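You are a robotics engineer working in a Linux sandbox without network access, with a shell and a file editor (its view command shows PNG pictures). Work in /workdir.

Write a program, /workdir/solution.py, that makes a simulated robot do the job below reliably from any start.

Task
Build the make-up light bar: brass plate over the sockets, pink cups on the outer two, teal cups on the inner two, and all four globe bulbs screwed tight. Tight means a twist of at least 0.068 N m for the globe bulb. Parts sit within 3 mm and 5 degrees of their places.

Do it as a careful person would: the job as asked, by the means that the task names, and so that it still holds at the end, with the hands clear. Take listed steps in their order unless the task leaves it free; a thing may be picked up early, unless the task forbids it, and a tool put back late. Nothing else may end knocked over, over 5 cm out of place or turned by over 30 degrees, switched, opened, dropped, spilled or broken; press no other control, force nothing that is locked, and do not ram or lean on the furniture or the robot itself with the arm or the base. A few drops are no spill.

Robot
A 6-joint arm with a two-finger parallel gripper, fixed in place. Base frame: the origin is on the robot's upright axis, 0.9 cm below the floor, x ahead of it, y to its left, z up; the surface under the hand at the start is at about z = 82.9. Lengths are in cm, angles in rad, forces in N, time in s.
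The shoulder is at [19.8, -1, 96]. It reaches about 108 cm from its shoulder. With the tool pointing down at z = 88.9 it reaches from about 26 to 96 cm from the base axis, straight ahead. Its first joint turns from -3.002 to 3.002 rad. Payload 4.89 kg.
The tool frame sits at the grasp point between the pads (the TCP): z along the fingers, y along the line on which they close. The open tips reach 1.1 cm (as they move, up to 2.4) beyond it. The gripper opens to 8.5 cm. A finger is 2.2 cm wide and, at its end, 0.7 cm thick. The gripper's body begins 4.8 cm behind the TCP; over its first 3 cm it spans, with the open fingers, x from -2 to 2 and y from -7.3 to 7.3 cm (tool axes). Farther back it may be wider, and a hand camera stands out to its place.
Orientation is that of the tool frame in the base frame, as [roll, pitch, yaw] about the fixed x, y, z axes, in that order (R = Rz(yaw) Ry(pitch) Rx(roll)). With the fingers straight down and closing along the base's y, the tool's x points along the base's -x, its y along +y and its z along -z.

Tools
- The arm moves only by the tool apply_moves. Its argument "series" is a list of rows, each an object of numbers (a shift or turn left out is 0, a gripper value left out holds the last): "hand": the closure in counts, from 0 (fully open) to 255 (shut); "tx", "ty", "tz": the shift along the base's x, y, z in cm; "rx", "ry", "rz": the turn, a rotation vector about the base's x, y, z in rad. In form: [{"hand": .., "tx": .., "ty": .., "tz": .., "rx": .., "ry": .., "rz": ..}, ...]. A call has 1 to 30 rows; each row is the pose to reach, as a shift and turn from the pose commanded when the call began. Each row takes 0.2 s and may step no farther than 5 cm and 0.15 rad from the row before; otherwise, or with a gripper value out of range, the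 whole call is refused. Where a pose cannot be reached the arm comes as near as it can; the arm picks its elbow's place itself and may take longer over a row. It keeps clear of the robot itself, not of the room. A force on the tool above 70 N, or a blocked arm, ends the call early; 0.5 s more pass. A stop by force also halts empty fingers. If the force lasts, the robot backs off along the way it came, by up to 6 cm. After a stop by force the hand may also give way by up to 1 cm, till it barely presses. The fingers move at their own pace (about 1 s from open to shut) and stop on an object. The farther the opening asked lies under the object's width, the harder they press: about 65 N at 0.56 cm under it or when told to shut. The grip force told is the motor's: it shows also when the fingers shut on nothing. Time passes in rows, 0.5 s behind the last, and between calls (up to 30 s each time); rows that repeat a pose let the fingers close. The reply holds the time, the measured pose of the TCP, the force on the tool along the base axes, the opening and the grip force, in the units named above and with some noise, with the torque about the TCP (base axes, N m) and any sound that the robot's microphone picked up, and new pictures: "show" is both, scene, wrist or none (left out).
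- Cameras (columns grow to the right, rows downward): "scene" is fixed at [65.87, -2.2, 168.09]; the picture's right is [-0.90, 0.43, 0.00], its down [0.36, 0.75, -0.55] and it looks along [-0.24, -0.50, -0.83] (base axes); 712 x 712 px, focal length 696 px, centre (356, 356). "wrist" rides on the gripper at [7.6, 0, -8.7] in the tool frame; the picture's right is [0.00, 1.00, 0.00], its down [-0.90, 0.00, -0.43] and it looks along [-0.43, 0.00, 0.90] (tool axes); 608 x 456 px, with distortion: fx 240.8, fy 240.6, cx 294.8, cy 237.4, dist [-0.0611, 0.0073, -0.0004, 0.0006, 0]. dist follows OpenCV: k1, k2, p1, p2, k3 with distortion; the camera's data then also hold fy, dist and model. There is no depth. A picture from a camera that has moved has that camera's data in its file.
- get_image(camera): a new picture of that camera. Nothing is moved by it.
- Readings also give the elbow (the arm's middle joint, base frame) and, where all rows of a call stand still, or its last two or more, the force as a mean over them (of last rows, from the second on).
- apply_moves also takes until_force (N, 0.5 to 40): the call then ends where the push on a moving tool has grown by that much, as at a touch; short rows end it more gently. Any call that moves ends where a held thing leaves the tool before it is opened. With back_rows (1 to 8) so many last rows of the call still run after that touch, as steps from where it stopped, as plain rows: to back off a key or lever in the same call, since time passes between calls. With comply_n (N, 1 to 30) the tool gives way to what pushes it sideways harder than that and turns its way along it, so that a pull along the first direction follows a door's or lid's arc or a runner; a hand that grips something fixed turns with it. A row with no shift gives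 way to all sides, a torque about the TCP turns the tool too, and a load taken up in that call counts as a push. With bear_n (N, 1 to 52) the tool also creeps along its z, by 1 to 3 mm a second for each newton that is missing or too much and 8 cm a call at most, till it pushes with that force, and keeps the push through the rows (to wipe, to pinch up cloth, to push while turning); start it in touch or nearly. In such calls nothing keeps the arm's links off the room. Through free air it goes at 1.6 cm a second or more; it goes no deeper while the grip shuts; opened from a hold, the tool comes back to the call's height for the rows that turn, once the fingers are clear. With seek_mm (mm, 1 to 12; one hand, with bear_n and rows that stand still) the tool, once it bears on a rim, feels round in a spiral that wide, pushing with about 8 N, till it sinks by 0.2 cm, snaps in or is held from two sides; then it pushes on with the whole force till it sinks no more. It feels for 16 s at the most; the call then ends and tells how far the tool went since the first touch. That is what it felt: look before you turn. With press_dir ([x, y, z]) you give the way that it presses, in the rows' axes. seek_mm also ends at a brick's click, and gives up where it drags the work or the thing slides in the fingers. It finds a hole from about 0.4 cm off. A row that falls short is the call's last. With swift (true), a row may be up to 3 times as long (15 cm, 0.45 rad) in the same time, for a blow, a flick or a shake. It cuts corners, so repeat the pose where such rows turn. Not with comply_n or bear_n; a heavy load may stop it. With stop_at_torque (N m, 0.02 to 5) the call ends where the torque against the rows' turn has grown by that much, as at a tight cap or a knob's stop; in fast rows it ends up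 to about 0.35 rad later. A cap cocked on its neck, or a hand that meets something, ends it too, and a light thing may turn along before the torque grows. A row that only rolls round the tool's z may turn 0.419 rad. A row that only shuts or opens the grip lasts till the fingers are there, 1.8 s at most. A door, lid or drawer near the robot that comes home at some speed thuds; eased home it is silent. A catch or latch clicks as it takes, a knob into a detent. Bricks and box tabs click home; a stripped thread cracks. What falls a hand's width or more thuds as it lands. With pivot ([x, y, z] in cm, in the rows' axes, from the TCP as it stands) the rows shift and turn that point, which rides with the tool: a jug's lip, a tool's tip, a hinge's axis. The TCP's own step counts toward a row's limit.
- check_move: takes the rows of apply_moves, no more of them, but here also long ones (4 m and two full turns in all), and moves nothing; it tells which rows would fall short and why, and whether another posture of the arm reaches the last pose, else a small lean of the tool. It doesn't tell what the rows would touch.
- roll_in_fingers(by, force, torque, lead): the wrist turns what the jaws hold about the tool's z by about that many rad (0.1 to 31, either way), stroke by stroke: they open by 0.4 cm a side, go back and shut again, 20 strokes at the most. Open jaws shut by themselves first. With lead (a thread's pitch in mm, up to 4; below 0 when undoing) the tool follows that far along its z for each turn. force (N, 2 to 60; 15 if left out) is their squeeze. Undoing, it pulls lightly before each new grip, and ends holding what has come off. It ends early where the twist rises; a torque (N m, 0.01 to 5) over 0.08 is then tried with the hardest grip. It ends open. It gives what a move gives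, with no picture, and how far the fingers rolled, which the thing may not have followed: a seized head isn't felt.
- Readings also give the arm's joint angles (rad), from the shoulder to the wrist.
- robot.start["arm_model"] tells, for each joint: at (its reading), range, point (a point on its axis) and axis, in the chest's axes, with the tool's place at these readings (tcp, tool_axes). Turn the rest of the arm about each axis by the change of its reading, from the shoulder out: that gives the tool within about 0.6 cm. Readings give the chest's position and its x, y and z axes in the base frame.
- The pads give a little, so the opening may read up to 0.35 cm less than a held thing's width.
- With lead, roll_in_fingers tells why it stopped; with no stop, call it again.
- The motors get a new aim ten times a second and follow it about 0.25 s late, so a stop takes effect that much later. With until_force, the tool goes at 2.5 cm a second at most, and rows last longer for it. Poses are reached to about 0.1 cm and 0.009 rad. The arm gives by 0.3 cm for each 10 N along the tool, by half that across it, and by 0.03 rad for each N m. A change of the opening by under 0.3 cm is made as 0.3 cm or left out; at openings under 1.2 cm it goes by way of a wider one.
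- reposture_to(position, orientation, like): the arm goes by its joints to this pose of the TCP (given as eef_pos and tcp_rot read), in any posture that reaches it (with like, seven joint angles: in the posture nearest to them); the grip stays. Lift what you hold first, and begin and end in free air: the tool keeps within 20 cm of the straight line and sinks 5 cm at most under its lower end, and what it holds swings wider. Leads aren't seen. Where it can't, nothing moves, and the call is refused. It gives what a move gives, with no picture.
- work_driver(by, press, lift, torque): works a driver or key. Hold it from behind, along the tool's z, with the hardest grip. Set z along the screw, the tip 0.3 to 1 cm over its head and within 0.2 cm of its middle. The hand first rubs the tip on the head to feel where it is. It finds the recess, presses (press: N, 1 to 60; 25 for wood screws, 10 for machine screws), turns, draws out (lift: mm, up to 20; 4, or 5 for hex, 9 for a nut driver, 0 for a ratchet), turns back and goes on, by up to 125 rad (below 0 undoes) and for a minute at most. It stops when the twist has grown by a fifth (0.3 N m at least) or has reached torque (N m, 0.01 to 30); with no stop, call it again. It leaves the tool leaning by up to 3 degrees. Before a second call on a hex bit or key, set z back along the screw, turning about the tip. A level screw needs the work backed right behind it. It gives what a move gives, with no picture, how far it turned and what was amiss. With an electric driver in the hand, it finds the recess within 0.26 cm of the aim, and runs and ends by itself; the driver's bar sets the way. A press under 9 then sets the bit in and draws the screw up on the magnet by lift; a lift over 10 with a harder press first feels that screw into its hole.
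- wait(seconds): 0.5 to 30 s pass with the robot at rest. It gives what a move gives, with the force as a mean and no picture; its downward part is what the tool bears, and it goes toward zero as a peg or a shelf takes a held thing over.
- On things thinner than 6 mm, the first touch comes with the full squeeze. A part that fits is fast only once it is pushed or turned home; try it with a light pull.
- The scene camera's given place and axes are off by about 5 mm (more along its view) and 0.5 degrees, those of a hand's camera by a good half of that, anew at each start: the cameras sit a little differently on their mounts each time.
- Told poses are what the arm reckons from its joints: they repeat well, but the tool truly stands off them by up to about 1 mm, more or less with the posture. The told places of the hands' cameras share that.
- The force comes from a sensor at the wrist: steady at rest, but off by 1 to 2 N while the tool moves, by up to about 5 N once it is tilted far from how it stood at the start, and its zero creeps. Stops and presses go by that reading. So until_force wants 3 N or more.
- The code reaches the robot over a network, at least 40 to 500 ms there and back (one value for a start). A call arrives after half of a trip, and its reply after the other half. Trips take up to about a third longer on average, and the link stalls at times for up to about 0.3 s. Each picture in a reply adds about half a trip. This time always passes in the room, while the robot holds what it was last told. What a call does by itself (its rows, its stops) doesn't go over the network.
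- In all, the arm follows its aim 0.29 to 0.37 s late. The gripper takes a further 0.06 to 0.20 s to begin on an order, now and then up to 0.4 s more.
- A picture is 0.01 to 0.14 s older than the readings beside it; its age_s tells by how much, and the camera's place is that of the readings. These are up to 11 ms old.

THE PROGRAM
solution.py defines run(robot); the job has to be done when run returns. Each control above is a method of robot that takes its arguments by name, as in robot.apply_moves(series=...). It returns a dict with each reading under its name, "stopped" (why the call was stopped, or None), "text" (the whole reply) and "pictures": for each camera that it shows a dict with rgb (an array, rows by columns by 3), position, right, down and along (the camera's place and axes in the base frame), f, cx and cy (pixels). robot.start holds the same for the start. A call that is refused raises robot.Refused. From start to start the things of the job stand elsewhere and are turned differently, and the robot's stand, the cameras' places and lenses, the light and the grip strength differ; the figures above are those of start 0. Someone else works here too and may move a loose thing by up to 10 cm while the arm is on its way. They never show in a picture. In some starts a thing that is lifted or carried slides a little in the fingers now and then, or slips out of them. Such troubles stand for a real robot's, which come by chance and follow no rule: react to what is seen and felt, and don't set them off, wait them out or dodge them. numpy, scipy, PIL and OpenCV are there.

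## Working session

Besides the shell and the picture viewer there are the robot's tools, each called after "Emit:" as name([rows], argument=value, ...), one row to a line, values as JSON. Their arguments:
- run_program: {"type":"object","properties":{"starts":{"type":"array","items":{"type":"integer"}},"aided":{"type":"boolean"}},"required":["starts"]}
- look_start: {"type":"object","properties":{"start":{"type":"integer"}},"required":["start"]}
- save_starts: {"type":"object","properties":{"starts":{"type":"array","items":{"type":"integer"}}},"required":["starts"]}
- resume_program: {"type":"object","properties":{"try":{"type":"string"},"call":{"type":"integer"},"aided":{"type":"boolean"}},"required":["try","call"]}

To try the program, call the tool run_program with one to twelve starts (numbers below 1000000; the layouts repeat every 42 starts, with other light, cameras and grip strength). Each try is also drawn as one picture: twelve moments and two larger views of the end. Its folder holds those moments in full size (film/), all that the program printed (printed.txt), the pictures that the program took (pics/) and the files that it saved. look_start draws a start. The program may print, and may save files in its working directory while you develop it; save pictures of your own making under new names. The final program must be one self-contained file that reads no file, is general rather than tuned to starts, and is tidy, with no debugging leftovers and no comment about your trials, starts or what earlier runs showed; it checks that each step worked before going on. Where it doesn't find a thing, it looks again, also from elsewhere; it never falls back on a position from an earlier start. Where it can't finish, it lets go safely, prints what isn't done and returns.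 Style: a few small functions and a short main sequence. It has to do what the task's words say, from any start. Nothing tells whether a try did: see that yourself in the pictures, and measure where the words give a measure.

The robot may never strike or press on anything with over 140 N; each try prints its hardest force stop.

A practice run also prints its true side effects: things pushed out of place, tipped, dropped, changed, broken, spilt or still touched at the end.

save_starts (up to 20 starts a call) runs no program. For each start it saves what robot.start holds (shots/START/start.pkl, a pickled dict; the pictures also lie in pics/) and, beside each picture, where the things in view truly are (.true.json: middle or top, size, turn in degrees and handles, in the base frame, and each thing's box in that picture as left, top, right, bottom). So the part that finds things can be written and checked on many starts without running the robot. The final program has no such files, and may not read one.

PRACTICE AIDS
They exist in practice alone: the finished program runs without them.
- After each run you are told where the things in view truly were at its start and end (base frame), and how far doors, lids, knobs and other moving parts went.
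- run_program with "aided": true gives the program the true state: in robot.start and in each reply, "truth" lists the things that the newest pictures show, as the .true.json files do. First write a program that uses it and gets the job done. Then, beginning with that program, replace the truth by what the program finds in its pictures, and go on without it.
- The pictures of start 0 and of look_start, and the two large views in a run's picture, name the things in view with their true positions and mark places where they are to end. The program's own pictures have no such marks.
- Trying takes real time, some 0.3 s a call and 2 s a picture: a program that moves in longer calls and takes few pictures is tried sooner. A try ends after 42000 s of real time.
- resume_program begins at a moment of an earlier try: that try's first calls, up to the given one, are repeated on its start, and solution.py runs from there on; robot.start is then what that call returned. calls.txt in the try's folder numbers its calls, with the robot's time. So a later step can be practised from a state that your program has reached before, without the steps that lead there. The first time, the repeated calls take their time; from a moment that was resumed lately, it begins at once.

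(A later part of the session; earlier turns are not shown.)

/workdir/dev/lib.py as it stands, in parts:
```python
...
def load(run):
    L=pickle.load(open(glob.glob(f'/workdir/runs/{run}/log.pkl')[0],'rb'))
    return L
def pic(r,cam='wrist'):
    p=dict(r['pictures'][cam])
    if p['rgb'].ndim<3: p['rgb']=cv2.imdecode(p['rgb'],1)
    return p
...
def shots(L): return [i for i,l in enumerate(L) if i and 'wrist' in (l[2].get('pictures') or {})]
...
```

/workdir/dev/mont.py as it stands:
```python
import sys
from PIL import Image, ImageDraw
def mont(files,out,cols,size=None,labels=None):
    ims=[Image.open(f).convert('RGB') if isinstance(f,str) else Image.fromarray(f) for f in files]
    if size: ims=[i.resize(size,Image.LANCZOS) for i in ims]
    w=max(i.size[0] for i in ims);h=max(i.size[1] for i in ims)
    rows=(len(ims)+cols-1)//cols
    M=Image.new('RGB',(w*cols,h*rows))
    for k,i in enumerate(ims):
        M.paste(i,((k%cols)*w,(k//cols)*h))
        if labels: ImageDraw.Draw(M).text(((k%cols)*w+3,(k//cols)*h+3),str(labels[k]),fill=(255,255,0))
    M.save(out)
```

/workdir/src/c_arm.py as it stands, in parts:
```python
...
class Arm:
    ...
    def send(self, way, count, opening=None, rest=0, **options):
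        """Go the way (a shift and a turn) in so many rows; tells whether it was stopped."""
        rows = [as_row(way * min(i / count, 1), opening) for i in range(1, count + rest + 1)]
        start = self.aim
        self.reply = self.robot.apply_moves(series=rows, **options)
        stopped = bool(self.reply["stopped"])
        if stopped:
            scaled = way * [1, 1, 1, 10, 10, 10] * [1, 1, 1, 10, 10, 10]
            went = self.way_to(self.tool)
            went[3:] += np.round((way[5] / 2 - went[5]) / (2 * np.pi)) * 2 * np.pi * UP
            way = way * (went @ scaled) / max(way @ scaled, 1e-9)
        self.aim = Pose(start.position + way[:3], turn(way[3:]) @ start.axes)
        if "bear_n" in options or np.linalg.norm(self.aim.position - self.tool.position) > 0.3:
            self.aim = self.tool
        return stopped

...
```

```bash
cd /workdir/dev; cat > t11.py <<'E'
from lib import *
L=load('015_start8')
S=shots(L); print(S)
ims=[pic(L[i][2])['rgb'] for i in S]
for i in S: print(i, L[i][2]['eef_pos'], L[i][2]['clock'])
mont([ims[k] for k in (0,8,9,10,15,16,17,18,19)],'m1.png',3,labels=[S[k] for k in (0,8,9,10,15,16,17,18,19)])
E
python t11.py | head -5; ls ../runs; cat ../runs/015_start8/notes.txt | cut -c1-190 | head -60
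```

```text
[2, 4, 6, 8, 10, 12, 14, 16, 18, 20, 22, 24, 31, 34, 38, 44, 48, 50, 52, 59, 62, 64, 67, 73, 77, 80, 82, 89, 92, 94, 97, 103, 107, 109, 111, 118, 121, 123, 126, 132, 136, 140, 143, 151, 154, 156, 159, 165, 168, 170, 172, 179, 182, 184, 187, 193, 197, 199, 201, 208, 211, 213, 216, 256, 260, 262, 264, 271, 274, 276, 279, 285, 289, 292, 294, 301, 304, 306, 309, 315, 318]
2 [22.04, -68.03, 106.86] 4.0
4 [21.17, -62.21, 101.71] 6.1
6 [18.44, -59.02, 98.75] 10.6
8 [22.59, -58.32, 99.06] 13.8
002_start3
005_start0
006_start0
007_start0
008_start0
009_start0
010_start0
011_start0
012_start0
013_start1
014_start1
015_start2
015_start3
015_start4
015_start5
015_start6
015_start8
016_start4
18 29.7 calib 25 [  0.125  -0.082  -0.145   0.004   0.001  -0.001  21.541 -59.22   87.947  -0.086   8.444] 0.1180135059694217 0.4783630013465881
25 40.1 inspect plate q 1.35 tilt 0.1 err (array([ 0.1 ,  0.1 , -0.22]), 0)
30 48.2 grip plate 5.6 22.1 slant 0.0023237497490856077 [-2.756 -0.043  0.931] [-0.5, -0.1, 0.2]
32 49.7 hand shut d=[-0.03 -0.01 -0.06] r=[0.007 0.002 0.   ] plate q 0.93 tilt 0.5 err (array([ 0.13,  0.12, -0.15]), 0)
35 53.1 hand lifted d=[ 0.01 -0.03 -0.11] r=[-0.002  0.007  0.001] plate q 0.86 tilt 0.5 err (array([ 0.08,  0.13, -0.1 ]), 0)
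39 58.1 hand hover d=[-0.04 -0.02  0.03] r=[ 0.005 -0.004 -0.   ] plate q 0.74 tilt 0.4 err (array([ 0.11,  0.04, -0.3 ]), 0)
41 62.6 seat plate [ 0.007 -0.018 -0.133] [-0.1, 0.0, -1.2] [0.0, 0.03, -0.02]
53 76.9 inspect cup q 1.12 tilt 24.7 err (array([ 0.01,  0.59, -0.07]), 28)
58 85.9 grip cup 3.36 18.8 slant 1.4901161193847656e-08 [-0.026 -0.031  1.464] [-0.8, 0.5, 0.4]
60 87.4 hand shut d=[ 0.05 -0.02  0.  ] r=[ 0.002 -0.083 -0.02 ] cup q 1.1 tilt 29.5 err (array([ 0.02,  0.63, -0.09]), 28)
63 90.9 hand lifted d=[ 0.13 -0.04 -0.09] r=[ 0.02  -0.076 -0.02 ] cup q 0.96 tilt 29.2 err (array([ 0.03,  0.72, -0.09]), 28)
65 95.0 hand carried d=[ 0.06  0.03 -0.08] r=[-0.019  0.017  0.02 ] cup q 0.97 tilt 1.4 err (array([0.07, 0.25, 0.13]), 1)
65 95.0 socket [-0.087  0.006  0.   ]
68 98.2 hand hover d=[-0.04  0.06  0.06] r=[ 0.014 -0.03  -0.02 ] cup q 0.94 tilt 2.1 err (array([0.06, 0.15, 0.09]), 1)
70 102.4 seat cup [-0.043  0.017  0.161] [-0.2, 0.3, 0.9] [-0.09, 0.01, -0.01]
83 117.1 inspect cup q 1.25 tilt 1.7 err (array([0.  , 0.16, 0.09]), 0)
88 124.7 grip cup 3.36 18.7 slant 0.0 [ 0.005 -0.05   1.527] [-0.4, 0.1, 0.2]
90 126.2 hand shut d=[-0.03  0.01  0.09] r=[ 0.002 -0.029 -0.017] cup q 1.16 tilt 1.7 err (array([-0.03,  0.06,  0.  ]), 0)
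93 129.7 hand lifted d=[-0.03 -0.02  0.13] r=[ 0.009 -0.033 -0.02 ] cup q 0.97 tilt 2.0 err (array([-0.03,  0.13,  0.04]), 0)
95 132.3 hand carried d=[-0.05 -0.02  0.07] r=[ 0.006 -0.033 -0.019] cup q 1.17 tilt 1.9 err (array([0.03, 0.13, 0.06]), 0)
95 132.3 socket [ 0.074 -0.063  0.   ]
98 135.5 hand hover d=[ 0.01 -0.01  0.07] r=[ 0.005 -0.041 -0.02 ] cup q 1.1 tilt 2.4 err (array([-0.07,  0.12,  0.06]), 0)
100 139.8 seat cup [ 0.    -0.049  0.146] [-0.3, -0.1, 0.9] [-0.02, -0.03, -0.03]
112 153.1 inspect cup q 1.16 tilt 6.2 err (array([-0.02,  0.08, -0.01]), 0)
117 160.7 grip cup 3.33 17.9 slant 0.0 [-0.04   0.008  1.422] [-0.3, -0.1, 0.7]
119 162.2 hand shut d=[0.04 0.   0.02] r=[-0.006 -0.029 -0.   ] cup q 1.04 tilt 1.7 err (array([-0.04,  0.11, -0.03]), 0)
122 165.6 hand lifted d=[ 0.08  0.01 -0.01] r=[ 0.    -0.016  0.02 ] cup q 0.94 tilt 0.9 err (array([-0.04,  0.14,  0.03]), 0)
124 169.0 hand carried d=[ 0.08 -0.01  0.01] r=[ 0.01  -0.027 -0.02 ] cup q 1.1 tilt 1.7 err (array([0.02, 0.12, 0.02]), 0)
124 169.0 socket [-0.041 -0.005  0.   ]
127 172.1 hand hover d=[ 0.02 -0.01  0.06] r=[ 0.018 -0.049 -0.02 ] cup q 1.04 tilt 3.0 err (array([-0.02,  0.07, -0.02]), 0)
129 176.5 seat cup [-0.007 -0.007  0.091] [-0.2, -0.1, 1.4] [-0.02, -0.02, -0.02]
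144 191.5 inspect cup q 1.13 tilt 1.5 err (array([ 0.07,  0.11, -0.06]), 0)
150 199.6 grip cup 3.36 19.2 slant 0.19999999999999946 [ 0.004 -0.022  1.545] [-0.4, 0.3, 0.3]
152 201.1 hand shut d=[ 0.08 -0.01 -0.11] r=[-0.006  0.001 -0.013] cup q 1.1 tilt 0.2 err (array([-0.06,  0.1 ,  0.02]), 0)
155 204.5 hand lifted d=[ 0.04 -0.02 -0.04] r=[ 0.003 -0.008 -0.02 ] cup q 1.09 tilt 0.6 err (array([-0.02,  0.06, -0.01]), 0)
157 207.7 hand carried d=[ 0.07 -0.01 -0.07] r=[ 0.008 -0.014 -0.01 ] cup q 1.07 tilt 1.0 err (array([0.  , 0.12, 0.02]), 0)
157 207.7 socket [ 0.015 -0.043  0.   ]
160 210.9 hand hover d=[ 0.04 -0.01 -0.02] r=[-0.011 -0.027 -0.02 ] cup q 1.04 tilt 1.6 err (array([ 0.04,  0.07, -0.07]), 0)
162 215.2 seat cup [ 0.032  0.013 -0.022] [-0.3, -0.2, 0.6] [-0.01, -0.08, 0.02]
173 228.5 inspect bulb q 1.33 tilt 0.0 err (array([ 0.02,  0.08, -0.08]), 0)
178 236.3 grip bulb 4.96 17.3 slant 0.0 [-0.013 -0.01   0.551] [-0.2, -0.1, 0.4]
180 237.8 hand shut d=[-0.06 -0.04  0.02] r=[0. 0. 0.] bulb q 1.13 tilt 0.0 err (array([-0.01,  0.02, -0.1 ]), 0)
183 241.1 hand lifted d=[-0.09 -0.03  0.08] r=[0. 0. 0.] bulb q 0.99 tilt 0.0 err (array([-0.02,  0.  , -0.19]), 0)
185 243.4 hand carried d=[-0.26 -0.01  0.41] r=[0. 0. 0.] bulb q 1.04 tilt 0.1 err (array([-0.  , -0.22, -0.51]), 0)
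185 243.4 socket [-0.032  0.012  0.   ]
188 246.6 hand hover d=[ 0.16  0.   -0.37] r=[ 0.  0. -0.] bulb q 0.96 tilt 0.0 err (array([ 0.03, -0.05, -0.1 ]), 0)
190 250.3 seat bulb [ 0.011 -0.133 -0.029] [-0.7, -2.4, 0.7] [-0.07, -0.07, -0.04]
194 255.3 placed bulb q 1.37 tilt 0.0 err (array([ 0.02, -0.02, -0.12]), 0)
202 263.6 inspect bulb q 1.34 tilt 0.0 err (array([ 0.05,  0.04, -0.12]), 0)
207 271.4 grip bulb 4.96 17.6 slant 0.0 [-0.024  0.014  0.557] [0.1, -0.2, 0.3]
209 272.9 hand shut d=[-0.04 -0.02 -0.01] r=[0. 0. 0.] bulb q 1.15 tilt 0.0 err (array([ 0.01,  0.  , -0.11]), 0)
212 276.2 hand lifted d=[-0.04 -0.01  0.03] r=[-0.  0.  0.] bulb q 1.1 tilt 0.2 err (array([ 0.  ,  0.  , -0.15]), 0)
214 278.6 hand carried d=[-0.22  0.    0.38] r=[-0.  0.  0.] bulb q 1.03 tilt 0.2 err (array([ 0.02, -0.18, -0.5 ]), 0)
214 278.6 socket [0.001 0.015 0.   ]
217 281.8 hand hover d=[ 0.16 -0.01 -0.38] r=[-0.  0. -0.] bulb q 1.01 tilt 0.1 err (array([-0.  , -0.06, -0.14]), 0)
219 285.6 seat bulb [-0.038 -0.12  -0.009] [-0.6, -2.7, 1.6] [-0.06, -0.02, -0.02]
224 301.3 twist 4.05 False [-0.04, -0.01, 0.0] [-0.1, 0.3, 0.7]
229 314.7 twist 8.1 False [0.03, 0.02, -0.03] [0.1, -0.4, 0.3]
234 327.8 twist 12.15 False [0.01, 0.0, -0.01] [-0.1, 0.0, 3.1]
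239 341.0 twist 16.2 False [0.03, -0.04, 0.0] [-0.1, 0.0, 3.6]
```

View /workdir/dev/m1.png

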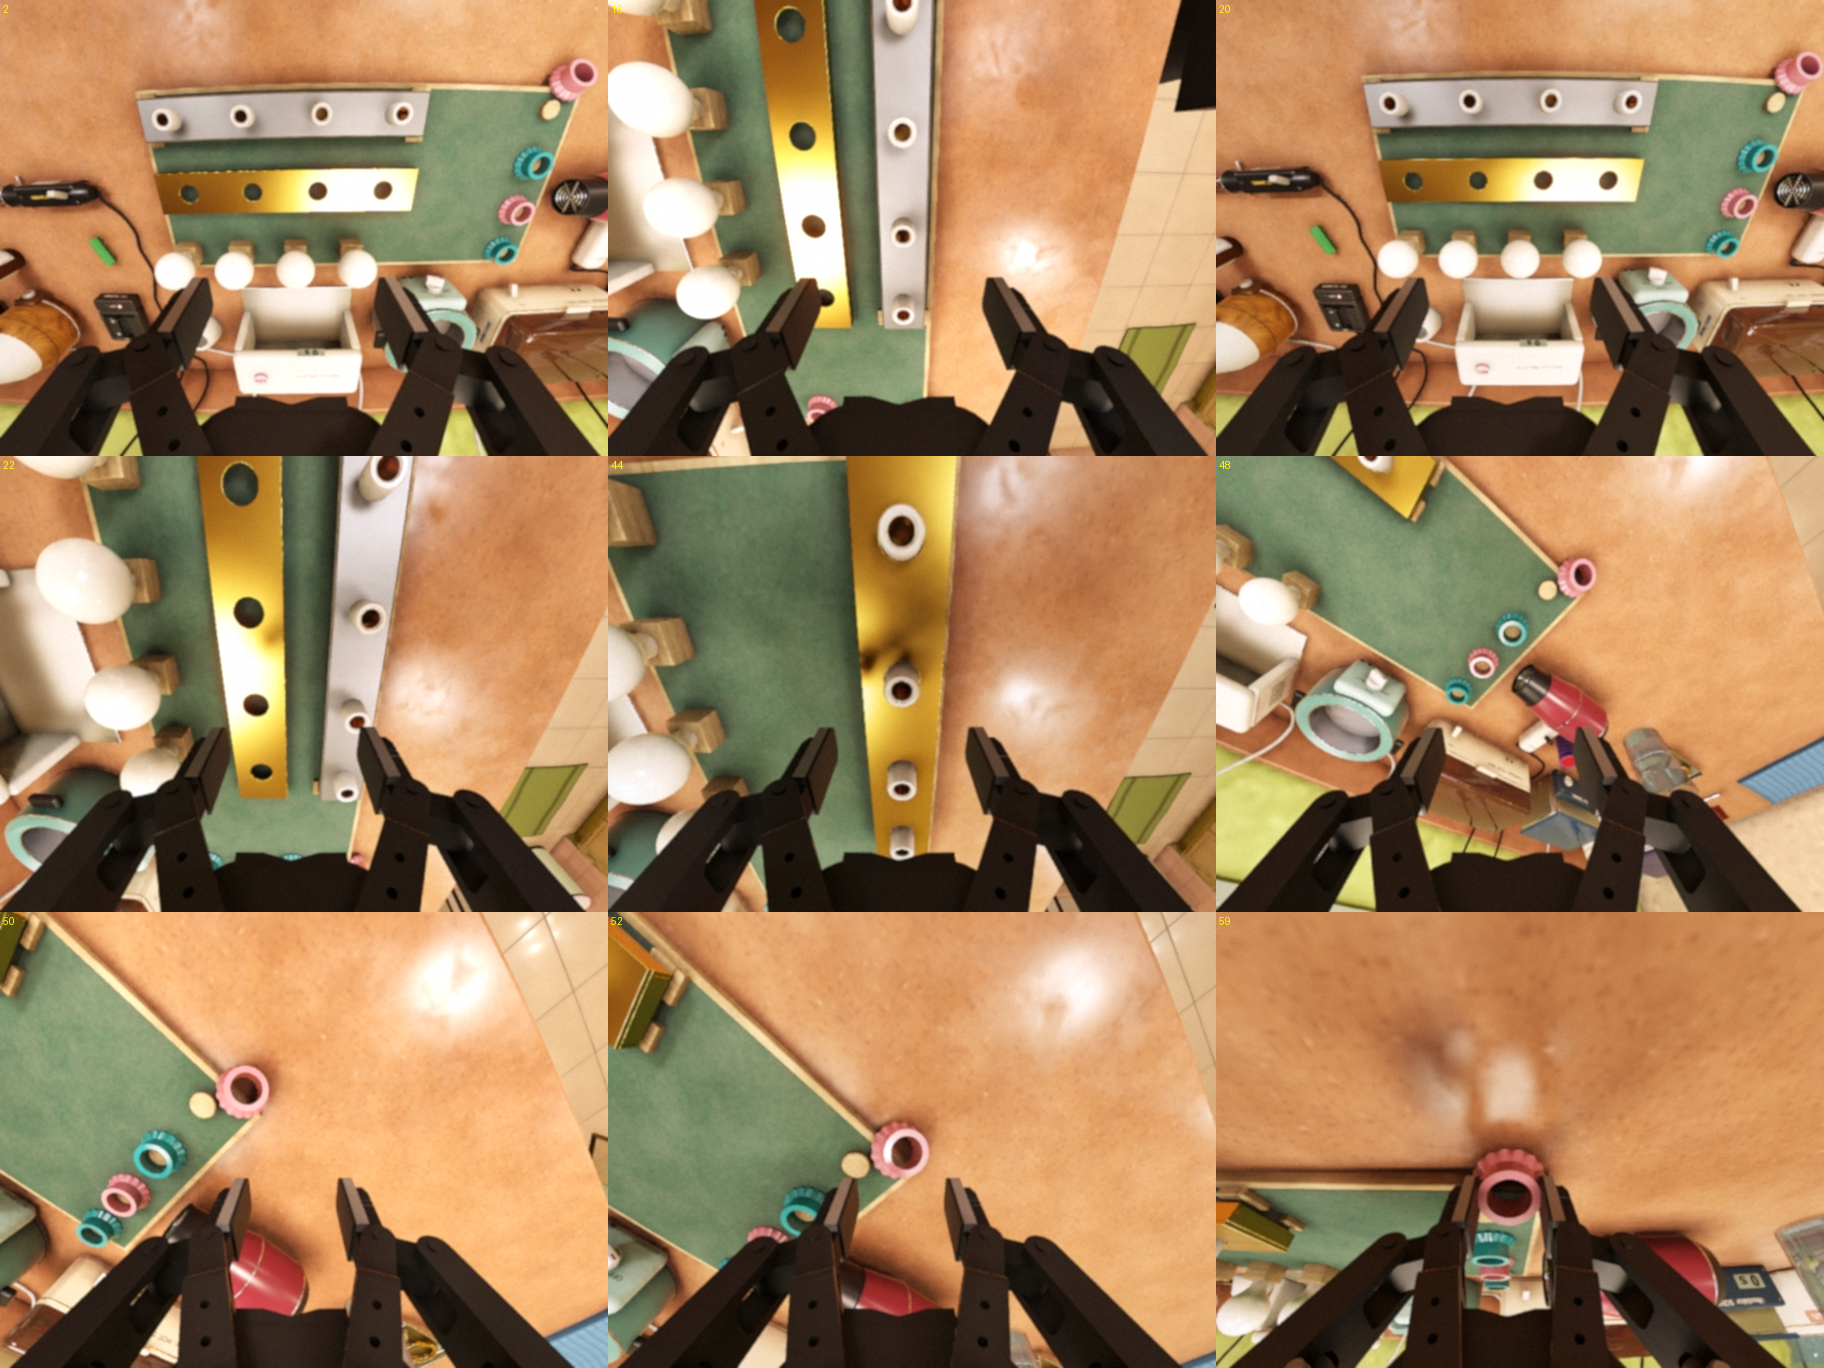

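```bash
cd /workdir; for r in 015_start2 015_start5 015_start6 015_start8 014_start1; do echo $r; grep twist runs/$r/notes.txt | tail -n +5 | cut -c1-120; done; cat dev/e8.py | head -40; python - <<'E'
import sys; sys.path.insert(0,'/workdir/dev')
from lib import *
L=load('015_start8')
for i in range(243,256):
    n,k,r=L[i]
    if n=='apply_moves': print(i,len(k['series']),{a:b for a,b in k.items() if a!='series'},r['text'][:420].replace('\n',' | '))
print(L[255][2].keys())
E
```

```text
015_start2
247 360.4 twist 17.6 False [0.01, -0.05, 0.0] [-0.3, 0.4, 2.5]
248 367.8 twist 18.59 True [-0.06, -0.03, -0.03] [-0.3, 0.1, 0.1]
249 376.8 twist 18.74 False [0.03, -0.07, 0.06] [-0.6, -0.2, -0.4]
250 382.5 twist 18.85 True [-0.02, -0.04, 0.04] [-0.4, 0.1, 0.0]
251 383.9 twist 18.85 True [0.01, -0.05, 0.05] [-0.5, 0.0, 0.0]
252 385.3 twist 18.85 True [0.02, -0.09, 0.04] [-0.8, -0.2, 0.2]
253 386.6 twist 18.85 True [-0.01, -0.09, 0.04] [-0.8, 0.0, 0.0]
254 387.9 twist 18.85 True [-0.02, -0.06, 0.04] [-0.6, 0.1, 0.0]
255 389.2 twist 18.85 True [-0.01, -0.05, 0.04] [-0.5, 0.1, -0.2]
256 390.5 twist 18.85 True [-0.01, -0.04, 0.05] [-0.4, 0.0, -0.2]
015_start5
240 359.3 twist 17.6 False [0.01, -0.1, 0.04] [-0.6, 0.2, 0.7]
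241 365.7 twist 18.588 True [-0.05, 0.0, -0.02] [0.0, 0.6, 1.0]
242 375.9 twist 18.738 False [-0.04, -0.04, 0.11] [-0.5, 0.3, 1.1]
243 382.7 twist 18.888 False [-0.04, 0.01, 0.1] [0.0, 0.5, 1.3]
244 384.5 twist 18.895 True [-0.06, 0.01, 0.07] [0.0, 0.6, 0.9]
245 385.8 twist 18.895 True [-0.09, 0.0, 0.07] [-0.1, 0.7, 1.0]
246 387.1 twist 18.895 True [-0.09, 0.03, 0.07] [0.1, 0.8, 1.0]
247 388.4 twist 18.895 True [-0.09, -0.03, 0.07] [-0.3, 0.8, 1.0]
248 389.7 twist 18.895 True [-0.07, -0.02, 0.06] [-0.2, 0.6, 0.8]
249 391.0 twist 18.895 True [-0.08, 0.01, 0.07] [0.0, 0.7, 0.9]
015_start6
239 324.2 twist 17.6 False [0.05, 0.02, 0.03] [0.0, 0.1, 3.2]
240 330.0 twist 18.509 True [-0.01, 0.03, -0.03] [0.4, -0.1, 0.2]
241 337.2 twist 18.615 True [-0.01, 0.03, -0.02] [0.2, 0.1, 0.4]
242 338.4 twist 18.622 True [-0.01, 0.05, -0.02] [0.3, 0.1, 0.6]
243 339.8 twist 18.63 True [0.05, 0.03, -0.03] [0.2, -0.3, 0.2]
244 341.0 twist 18.636 True [0.04, -0.01, -0.02] [0.0, -0.3, 0.3]
245 342.4 twist 18.643 True [0.0, 0.02, -0.02] [0.2, 0.0, 0.2]
246 343.6 twist 18.65 True [-0.02, 0.04, -0.03] [0.2, 0.2, 0.2]
247 344.9 twist 18.657 True [0.04, 0.02, -0.03] [0.3, -0.2, 0.1]
248 346.2 twist 18.664 True [0.01, 0.04, -0.04] [0.2, -0.1, 0.3]
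015_start8
244 352.4 twist 17.6 False [0.04, -0.01, 0.02] [-0.2, -0.5, 0.3]
245 358.8 twist 18.598 True [-0.03, 0.02, -0.04] [-0.1, 0.1, 0.4]
246 361.6 twist 18.621 True [-0.08, 0.05, 0.07] [0.1, 0.4, 0.3]
247 368.5 twist 18.771 False [-0.03, 0.03, 0.09] [0.0, 0.0, 0.3]
248 373.0 twist 18.846 True [-0.01, -0.02, 0.04] [-0.2, -0.1, 1.0]
249 374.2 twist 18.846 True [0.01, 0.0, 0.02] [-0.1, -0.2, 0.7]
250 375.5 twist 18.846 True [0.0, -0.02, 0.02] [-0.2, -0.1, 0.5]
251 376.8 twist 18.846 True [-0.06, -0.03, 0.01] [-0.3, 0.3, 0.5]
252 377.9 twist 18.846 True [-0.02, -0.01, 0.02] [-0.2, 0.0, 0.8]
253 379.2 twist 18.846 True [0.02, 0.01, 0.02] [-0.1, -0.2, 1.0]
014_start1

def run(robot):
    arm=Arm(robot)
    for w in ([1,0,0,0,0,0],[0,0,2,0,0,0],[0,3,0,0,0,0],[0,0,0,0,0,-.3],[0,0,0,0,0,.3],[40,6,-5,0,0,0],[20,3,0,0,0,-.8],[40,6,-5,0,0,-1.7]):
        print(w,robot.check_move(series=[as_row(np.array(w,float))])['text'][:140])
    w=np.array([40,6,-5,0,0,-1.7])
    print(robot.check_move(series=[as_row(w*i/13) for i in range(1,14)])['text'][:200])
    arm.send(w,13); print(arm.reply['text'][:700])
243 3 {} clock: 348.8 | eef_pos: [17.26, -58.88, 92.27] | tcp_rot: [-3.142, 0.003, -2.526] | contact_force: [-0.4, -0.3, 0.4] | mean force: [-0.21, -0.28, 0.47] | torque: [0.04, -0.04, -0.04] | width: 4.96 | gripper_force: 18.1 | joint angles: [-1.607, 0.346, 0.0, 1.744, 2.087, 1.567, -2.225] | elbow: [6.21, -14.4, 136.01] | joints allow a turn about the tool's z of: [5.236, -0.698] | chest position: [-0.01, 0.01, 95.99] | chest axes: [[1.0, 0.0, 0.
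244 10 {'stop_at_torque': 0.06} clock: 352.4 | eef_pos: [17.27, -58.85, 92.24] | tcp_rot: [3.142, 0.002, 2.365] | contact_force: [-0.2, -0.5, 0.3] | torque: [0.04, -0.01, 0.02] | width: 4.96 | gripper_force: 17.5 | joint angles: [-1.607, 0.346, 0.0, 1.749, 2.094, 1.569, -0.831] | elbow: [6.21, -14.4, 136.01] | joints allow a turn about the tool's z of: [3.84, -2.094] | chest position: [-0.01, 0.01, 95.99] | chest axes: [[1.0, 0.0, 0.0], [0.0, 1.0, 0.0], [0.0, 0.0, 1.0]]
245 25 {'stop_at_torque': 0.035} clock: 358.8 | eef_pos: [17.28, -58.85, 92.2] | tcp_rot: [-3.14, 0.002, 1.363] | contact_force: [-0.1, 0.1, 0.4] | torque: [-0.03, 0.02, -0.04] | width: 4.96 | gripper_force: 18.5 | joint angles: [-1.606, 0.346, 0.0, 1.749, 2.096, 1.573, 0.173] | elbow: [6.21, -14.4, 136.01] | joints allow a turn about the tool's z of: [2.793, -3.142] | chest position: [-0.01, 0.01, 95.99] | chest axes: [[1.0, 0.0, 0.0], [0.0, 1.0, 0.0], [0.0, 0.0, 1.0]] | 
246 30 {'stop_at_torque': 0.08} clock: 361.6 | eef_pos: [17.28, -58.85, 92.2] | tcp_rot: [-3.14, 0.002, 1.34] | contact_force: [0.1, 0.4, 0.3] | torque: [-0.08, 0.05, 0.07] | width: 4.96 | gripper_force: 18.5 | joint angles: [-1.606, 0.346, 0.0, 1.749, 2.096, 1.573, 0.195] | elbow: [6.21, -14.4, 136.01] | joints allow a turn about the tool's z of: [2.793, -3.142] | chest position: [-0.01, 0.01, 95.99] | chest axes: [[1.0, 0.0, 0.0], [0.0, 1.0, 0.0], [0.0, 0.0, 1.0]] | sto
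247 30 {'stop_at_torque': 0.08} clock: 368.5 | eef_pos: [17.28, -58.85, 92.19] | tcp_rot: [-3.14, 0.002, 1.197] | contact_force: [0.0, 0.0, 0.3] | torque: [-0.03, 0.03, 0.09] | width: 4.96 | gripper_force: 18.1 | joint angles: [-1.606, 0.347, 0.0, 1.747, 2.096, 1.573, 0.339] | elbow: [6.21, -14.4, 136.01] | joints allow a turn about the tool's z of: [2.618, -3.316] | chest position: [-0.01, 0.01, 95.99] | chest axes: [[1.0, 0.0, 0.0], [0.0, 1.0, 0.0], [0.0, 0.0, 1.0]]
248 30 {'stop_at_torque': 0.08} clock: 373.0 | eef_pos: [17.28, -58.84, 92.19] | tcp_rot: [-3.14, 0.002, 1.115] | contact_force: [-0.2, -0.1, 1.0] | torque: [-0.01, -0.02, 0.04] | width: 4.96 | gripper_force: 17.9 | joint angles: [-1.606, 0.347, 0.0, 1.747, 2.094, 1.573, 0.421] | elbow: [6.19, -14.52, 135.99] | joints allow a turn about the tool's z of: [2.618, -3.491] | chest position: [-0.01, 0.01, 95.99] | chest axes: [[1.0, 0.0, 0.0], [0.0, 1.0, 0.0], [0.0, 0.0, 1.0
249 30 {'stop_at_torque': 0.08} clock: 374.2 | eef_pos: [17.28, -58.84, 92.19] | tcp_rot: [-3.14, 0.002, 1.115] | contact_force: [-0.1, -0.2, 0.7] | torque: [0.01, 0.0, 0.02] | width: 4.96 | gripper_force: 18.0 | joint angles: [-1.606, 0.347, 0.0, 1.747, 2.094, 1.573, 0.421] | elbow: [6.19, -14.52, 135.99] | joints allow a turn about the tool's z of: [2.618, -3.491] | chest position: [-0.01, 0.01, 95.99] | chest axes: [[1.0, 0.0, 0.0], [0.0, 1.0, 0.0], [0.0, 0.0, 1.0]] | 
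250 30 {'stop_at_torque': 0.08} clock: 375.5 | eef_pos: [17.28, -58.84, 92.19] | tcp_rot: [-3.14, 0.002, 1.115] | contact_force: [-0.2, -0.1, 0.5] | torque: [0.0, -0.02, 0.02] | width: 4.96 | gripper_force: 17.7 | joint angles: [-1.606, 0.347, 0.0, 1.747, 2.094, 1.573, 0.421] | elbow: [6.19, -14.52, 135.99] | joints allow a turn about the tool's z of: [2.618, -3.491] | chest position: [-0.01, 0.01, 95.99] | chest axes: [[1.0, 0.0, 0.0], [0.0, 1.0, 0.0], [0.0, 0.0, 1.0]]
251 30 {'stop_at_torque': 0.08} clock: 376.8 | eef_pos: [17.28, -58.84, 92.19] | tcp_rot: [-3.14, 0.002, 1.115] | contact_force: [-0.3, 0.3, 0.5] | torque: [-0.06, -0.03, 0.01] | width: 4.96 | gripper_force: 18.0 | joint angles: [-1.606, 0.347, 0.0, 1.747, 2.094, 1.573, 0.421] | elbow: [6.19, -14.52, 135.99] | joints allow a turn about the tool's z of: [2.618, -3.491] | chest position: [-0.01, 0.01, 95.99] | chest axes: [[1.0, 0.0, 0.0], [0.0, 1.0, 0.0], [0.0, 0.0, 1.0]
252 30 {'stop_at_torque': 0.08} clock: 377.9 | eef_pos: [17.28, -58.84, 92.19] | tcp_rot: [-3.14, 0.002, 1.115] | contact_force: [-0.2, 0.0, 0.8] | torque: [-0.02, -0.01, 0.02] | width: 4.96 | gripper_force: 17.9 | joint angles: [-1.606, 0.347, 0.0, 1.747, 2.094, 1.573, 0.421] | elbow: [6.19, -14.52, 135.99] | joints allow a turn about the tool's z of: [2.618, -3.491] | chest position: [-0.01, 0.01, 95.99] | chest axes: [[1.0, 0.0, 0.0], [0.0, 1.0, 0.0], [0.0, 0.0, 1.0]
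253 30 {'stop_at_torque': 0.08} clock: 379.2 | eef_pos: [17.28, -58.84, 92.19] | tcp_rot: [-3.14, 0.002, 1.115] | contact_force: [-0.1, -0.2, 1.0] | torque: [0.02, 0.01, 0.02] | width: 4.96 | gripper_force: 17.4 | joint angles: [-1.606, 0.347, 0.0, 1.747, 2.094, 1.573, 0.421] | elbow: [6.19, -14.52, 135.99] | joints allow a turn about the tool's z of: [2.618, -3.491] | chest position: [-0.01, 0.01, 95.99] | chest axes: [[1.0, 0.0, 0.0], [0.0, 1.0, 0.0], [0.0, 0.0, 1.0]]
254 3 {} clock: 380.9 | eef_pos: [17.28, -58.84, 92.19] | tcp_rot: [-3.14, 0.002, 1.115] | contact_force: [-0.1, 0.0, 0.7] | mean force: [-0.16, -0.02, 0.77] | torque: [-0.02, 0.0, -0.02] | width: 6.33 | gripper_force: 0.1 | joint angles: [-1.606, 0.347, 0.0, 1.747, 2.094, 1.573, 0.421] | elbow: [6.19, -14.52, 135.99] | joints allow a turn about the tool's z of: [2.618, -3.491] | chest position: [-0.01, 0.01, 95.99] | chest axes: [[1.0, 0.0, 0.0], [
255 4 {} clock: 382.6 | eef_pos: [17.28, -58.8, 99.17] | tcp_rot: [-3.14, 0.002, 1.115] | contact_force: [-0.1, -0.1, -0.2] | torque: [0.01, 0.0, -0.02] | width: 6.33 | gripper_force: 0.1 | joint angles: [-1.606, 0.276, 0.0, 1.648, 1.925, 1.573, 0.421] | elbow: [6.29, -11.6, 136.89] | joints allow a turn about the tool's z of: [2.618, -3.491] | chest position: [-0.01, 0.01, 95.99] | chest axes: [[1.0, 0.0, 0.0], [0.0, 1.0, 0.0], [0.0, 0.0, 1.0]]
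dict_keys(['stopped', 'text', 'clock', 'eef_pos', 'tcp_rot', 'contact_force', 'torque', 'width', 'gripper_force', 'joint angles', 'elbow', "joints allow a turn about the tool's z of", 'chest position', 'chest axes', 'truth', 'pictures'])
```

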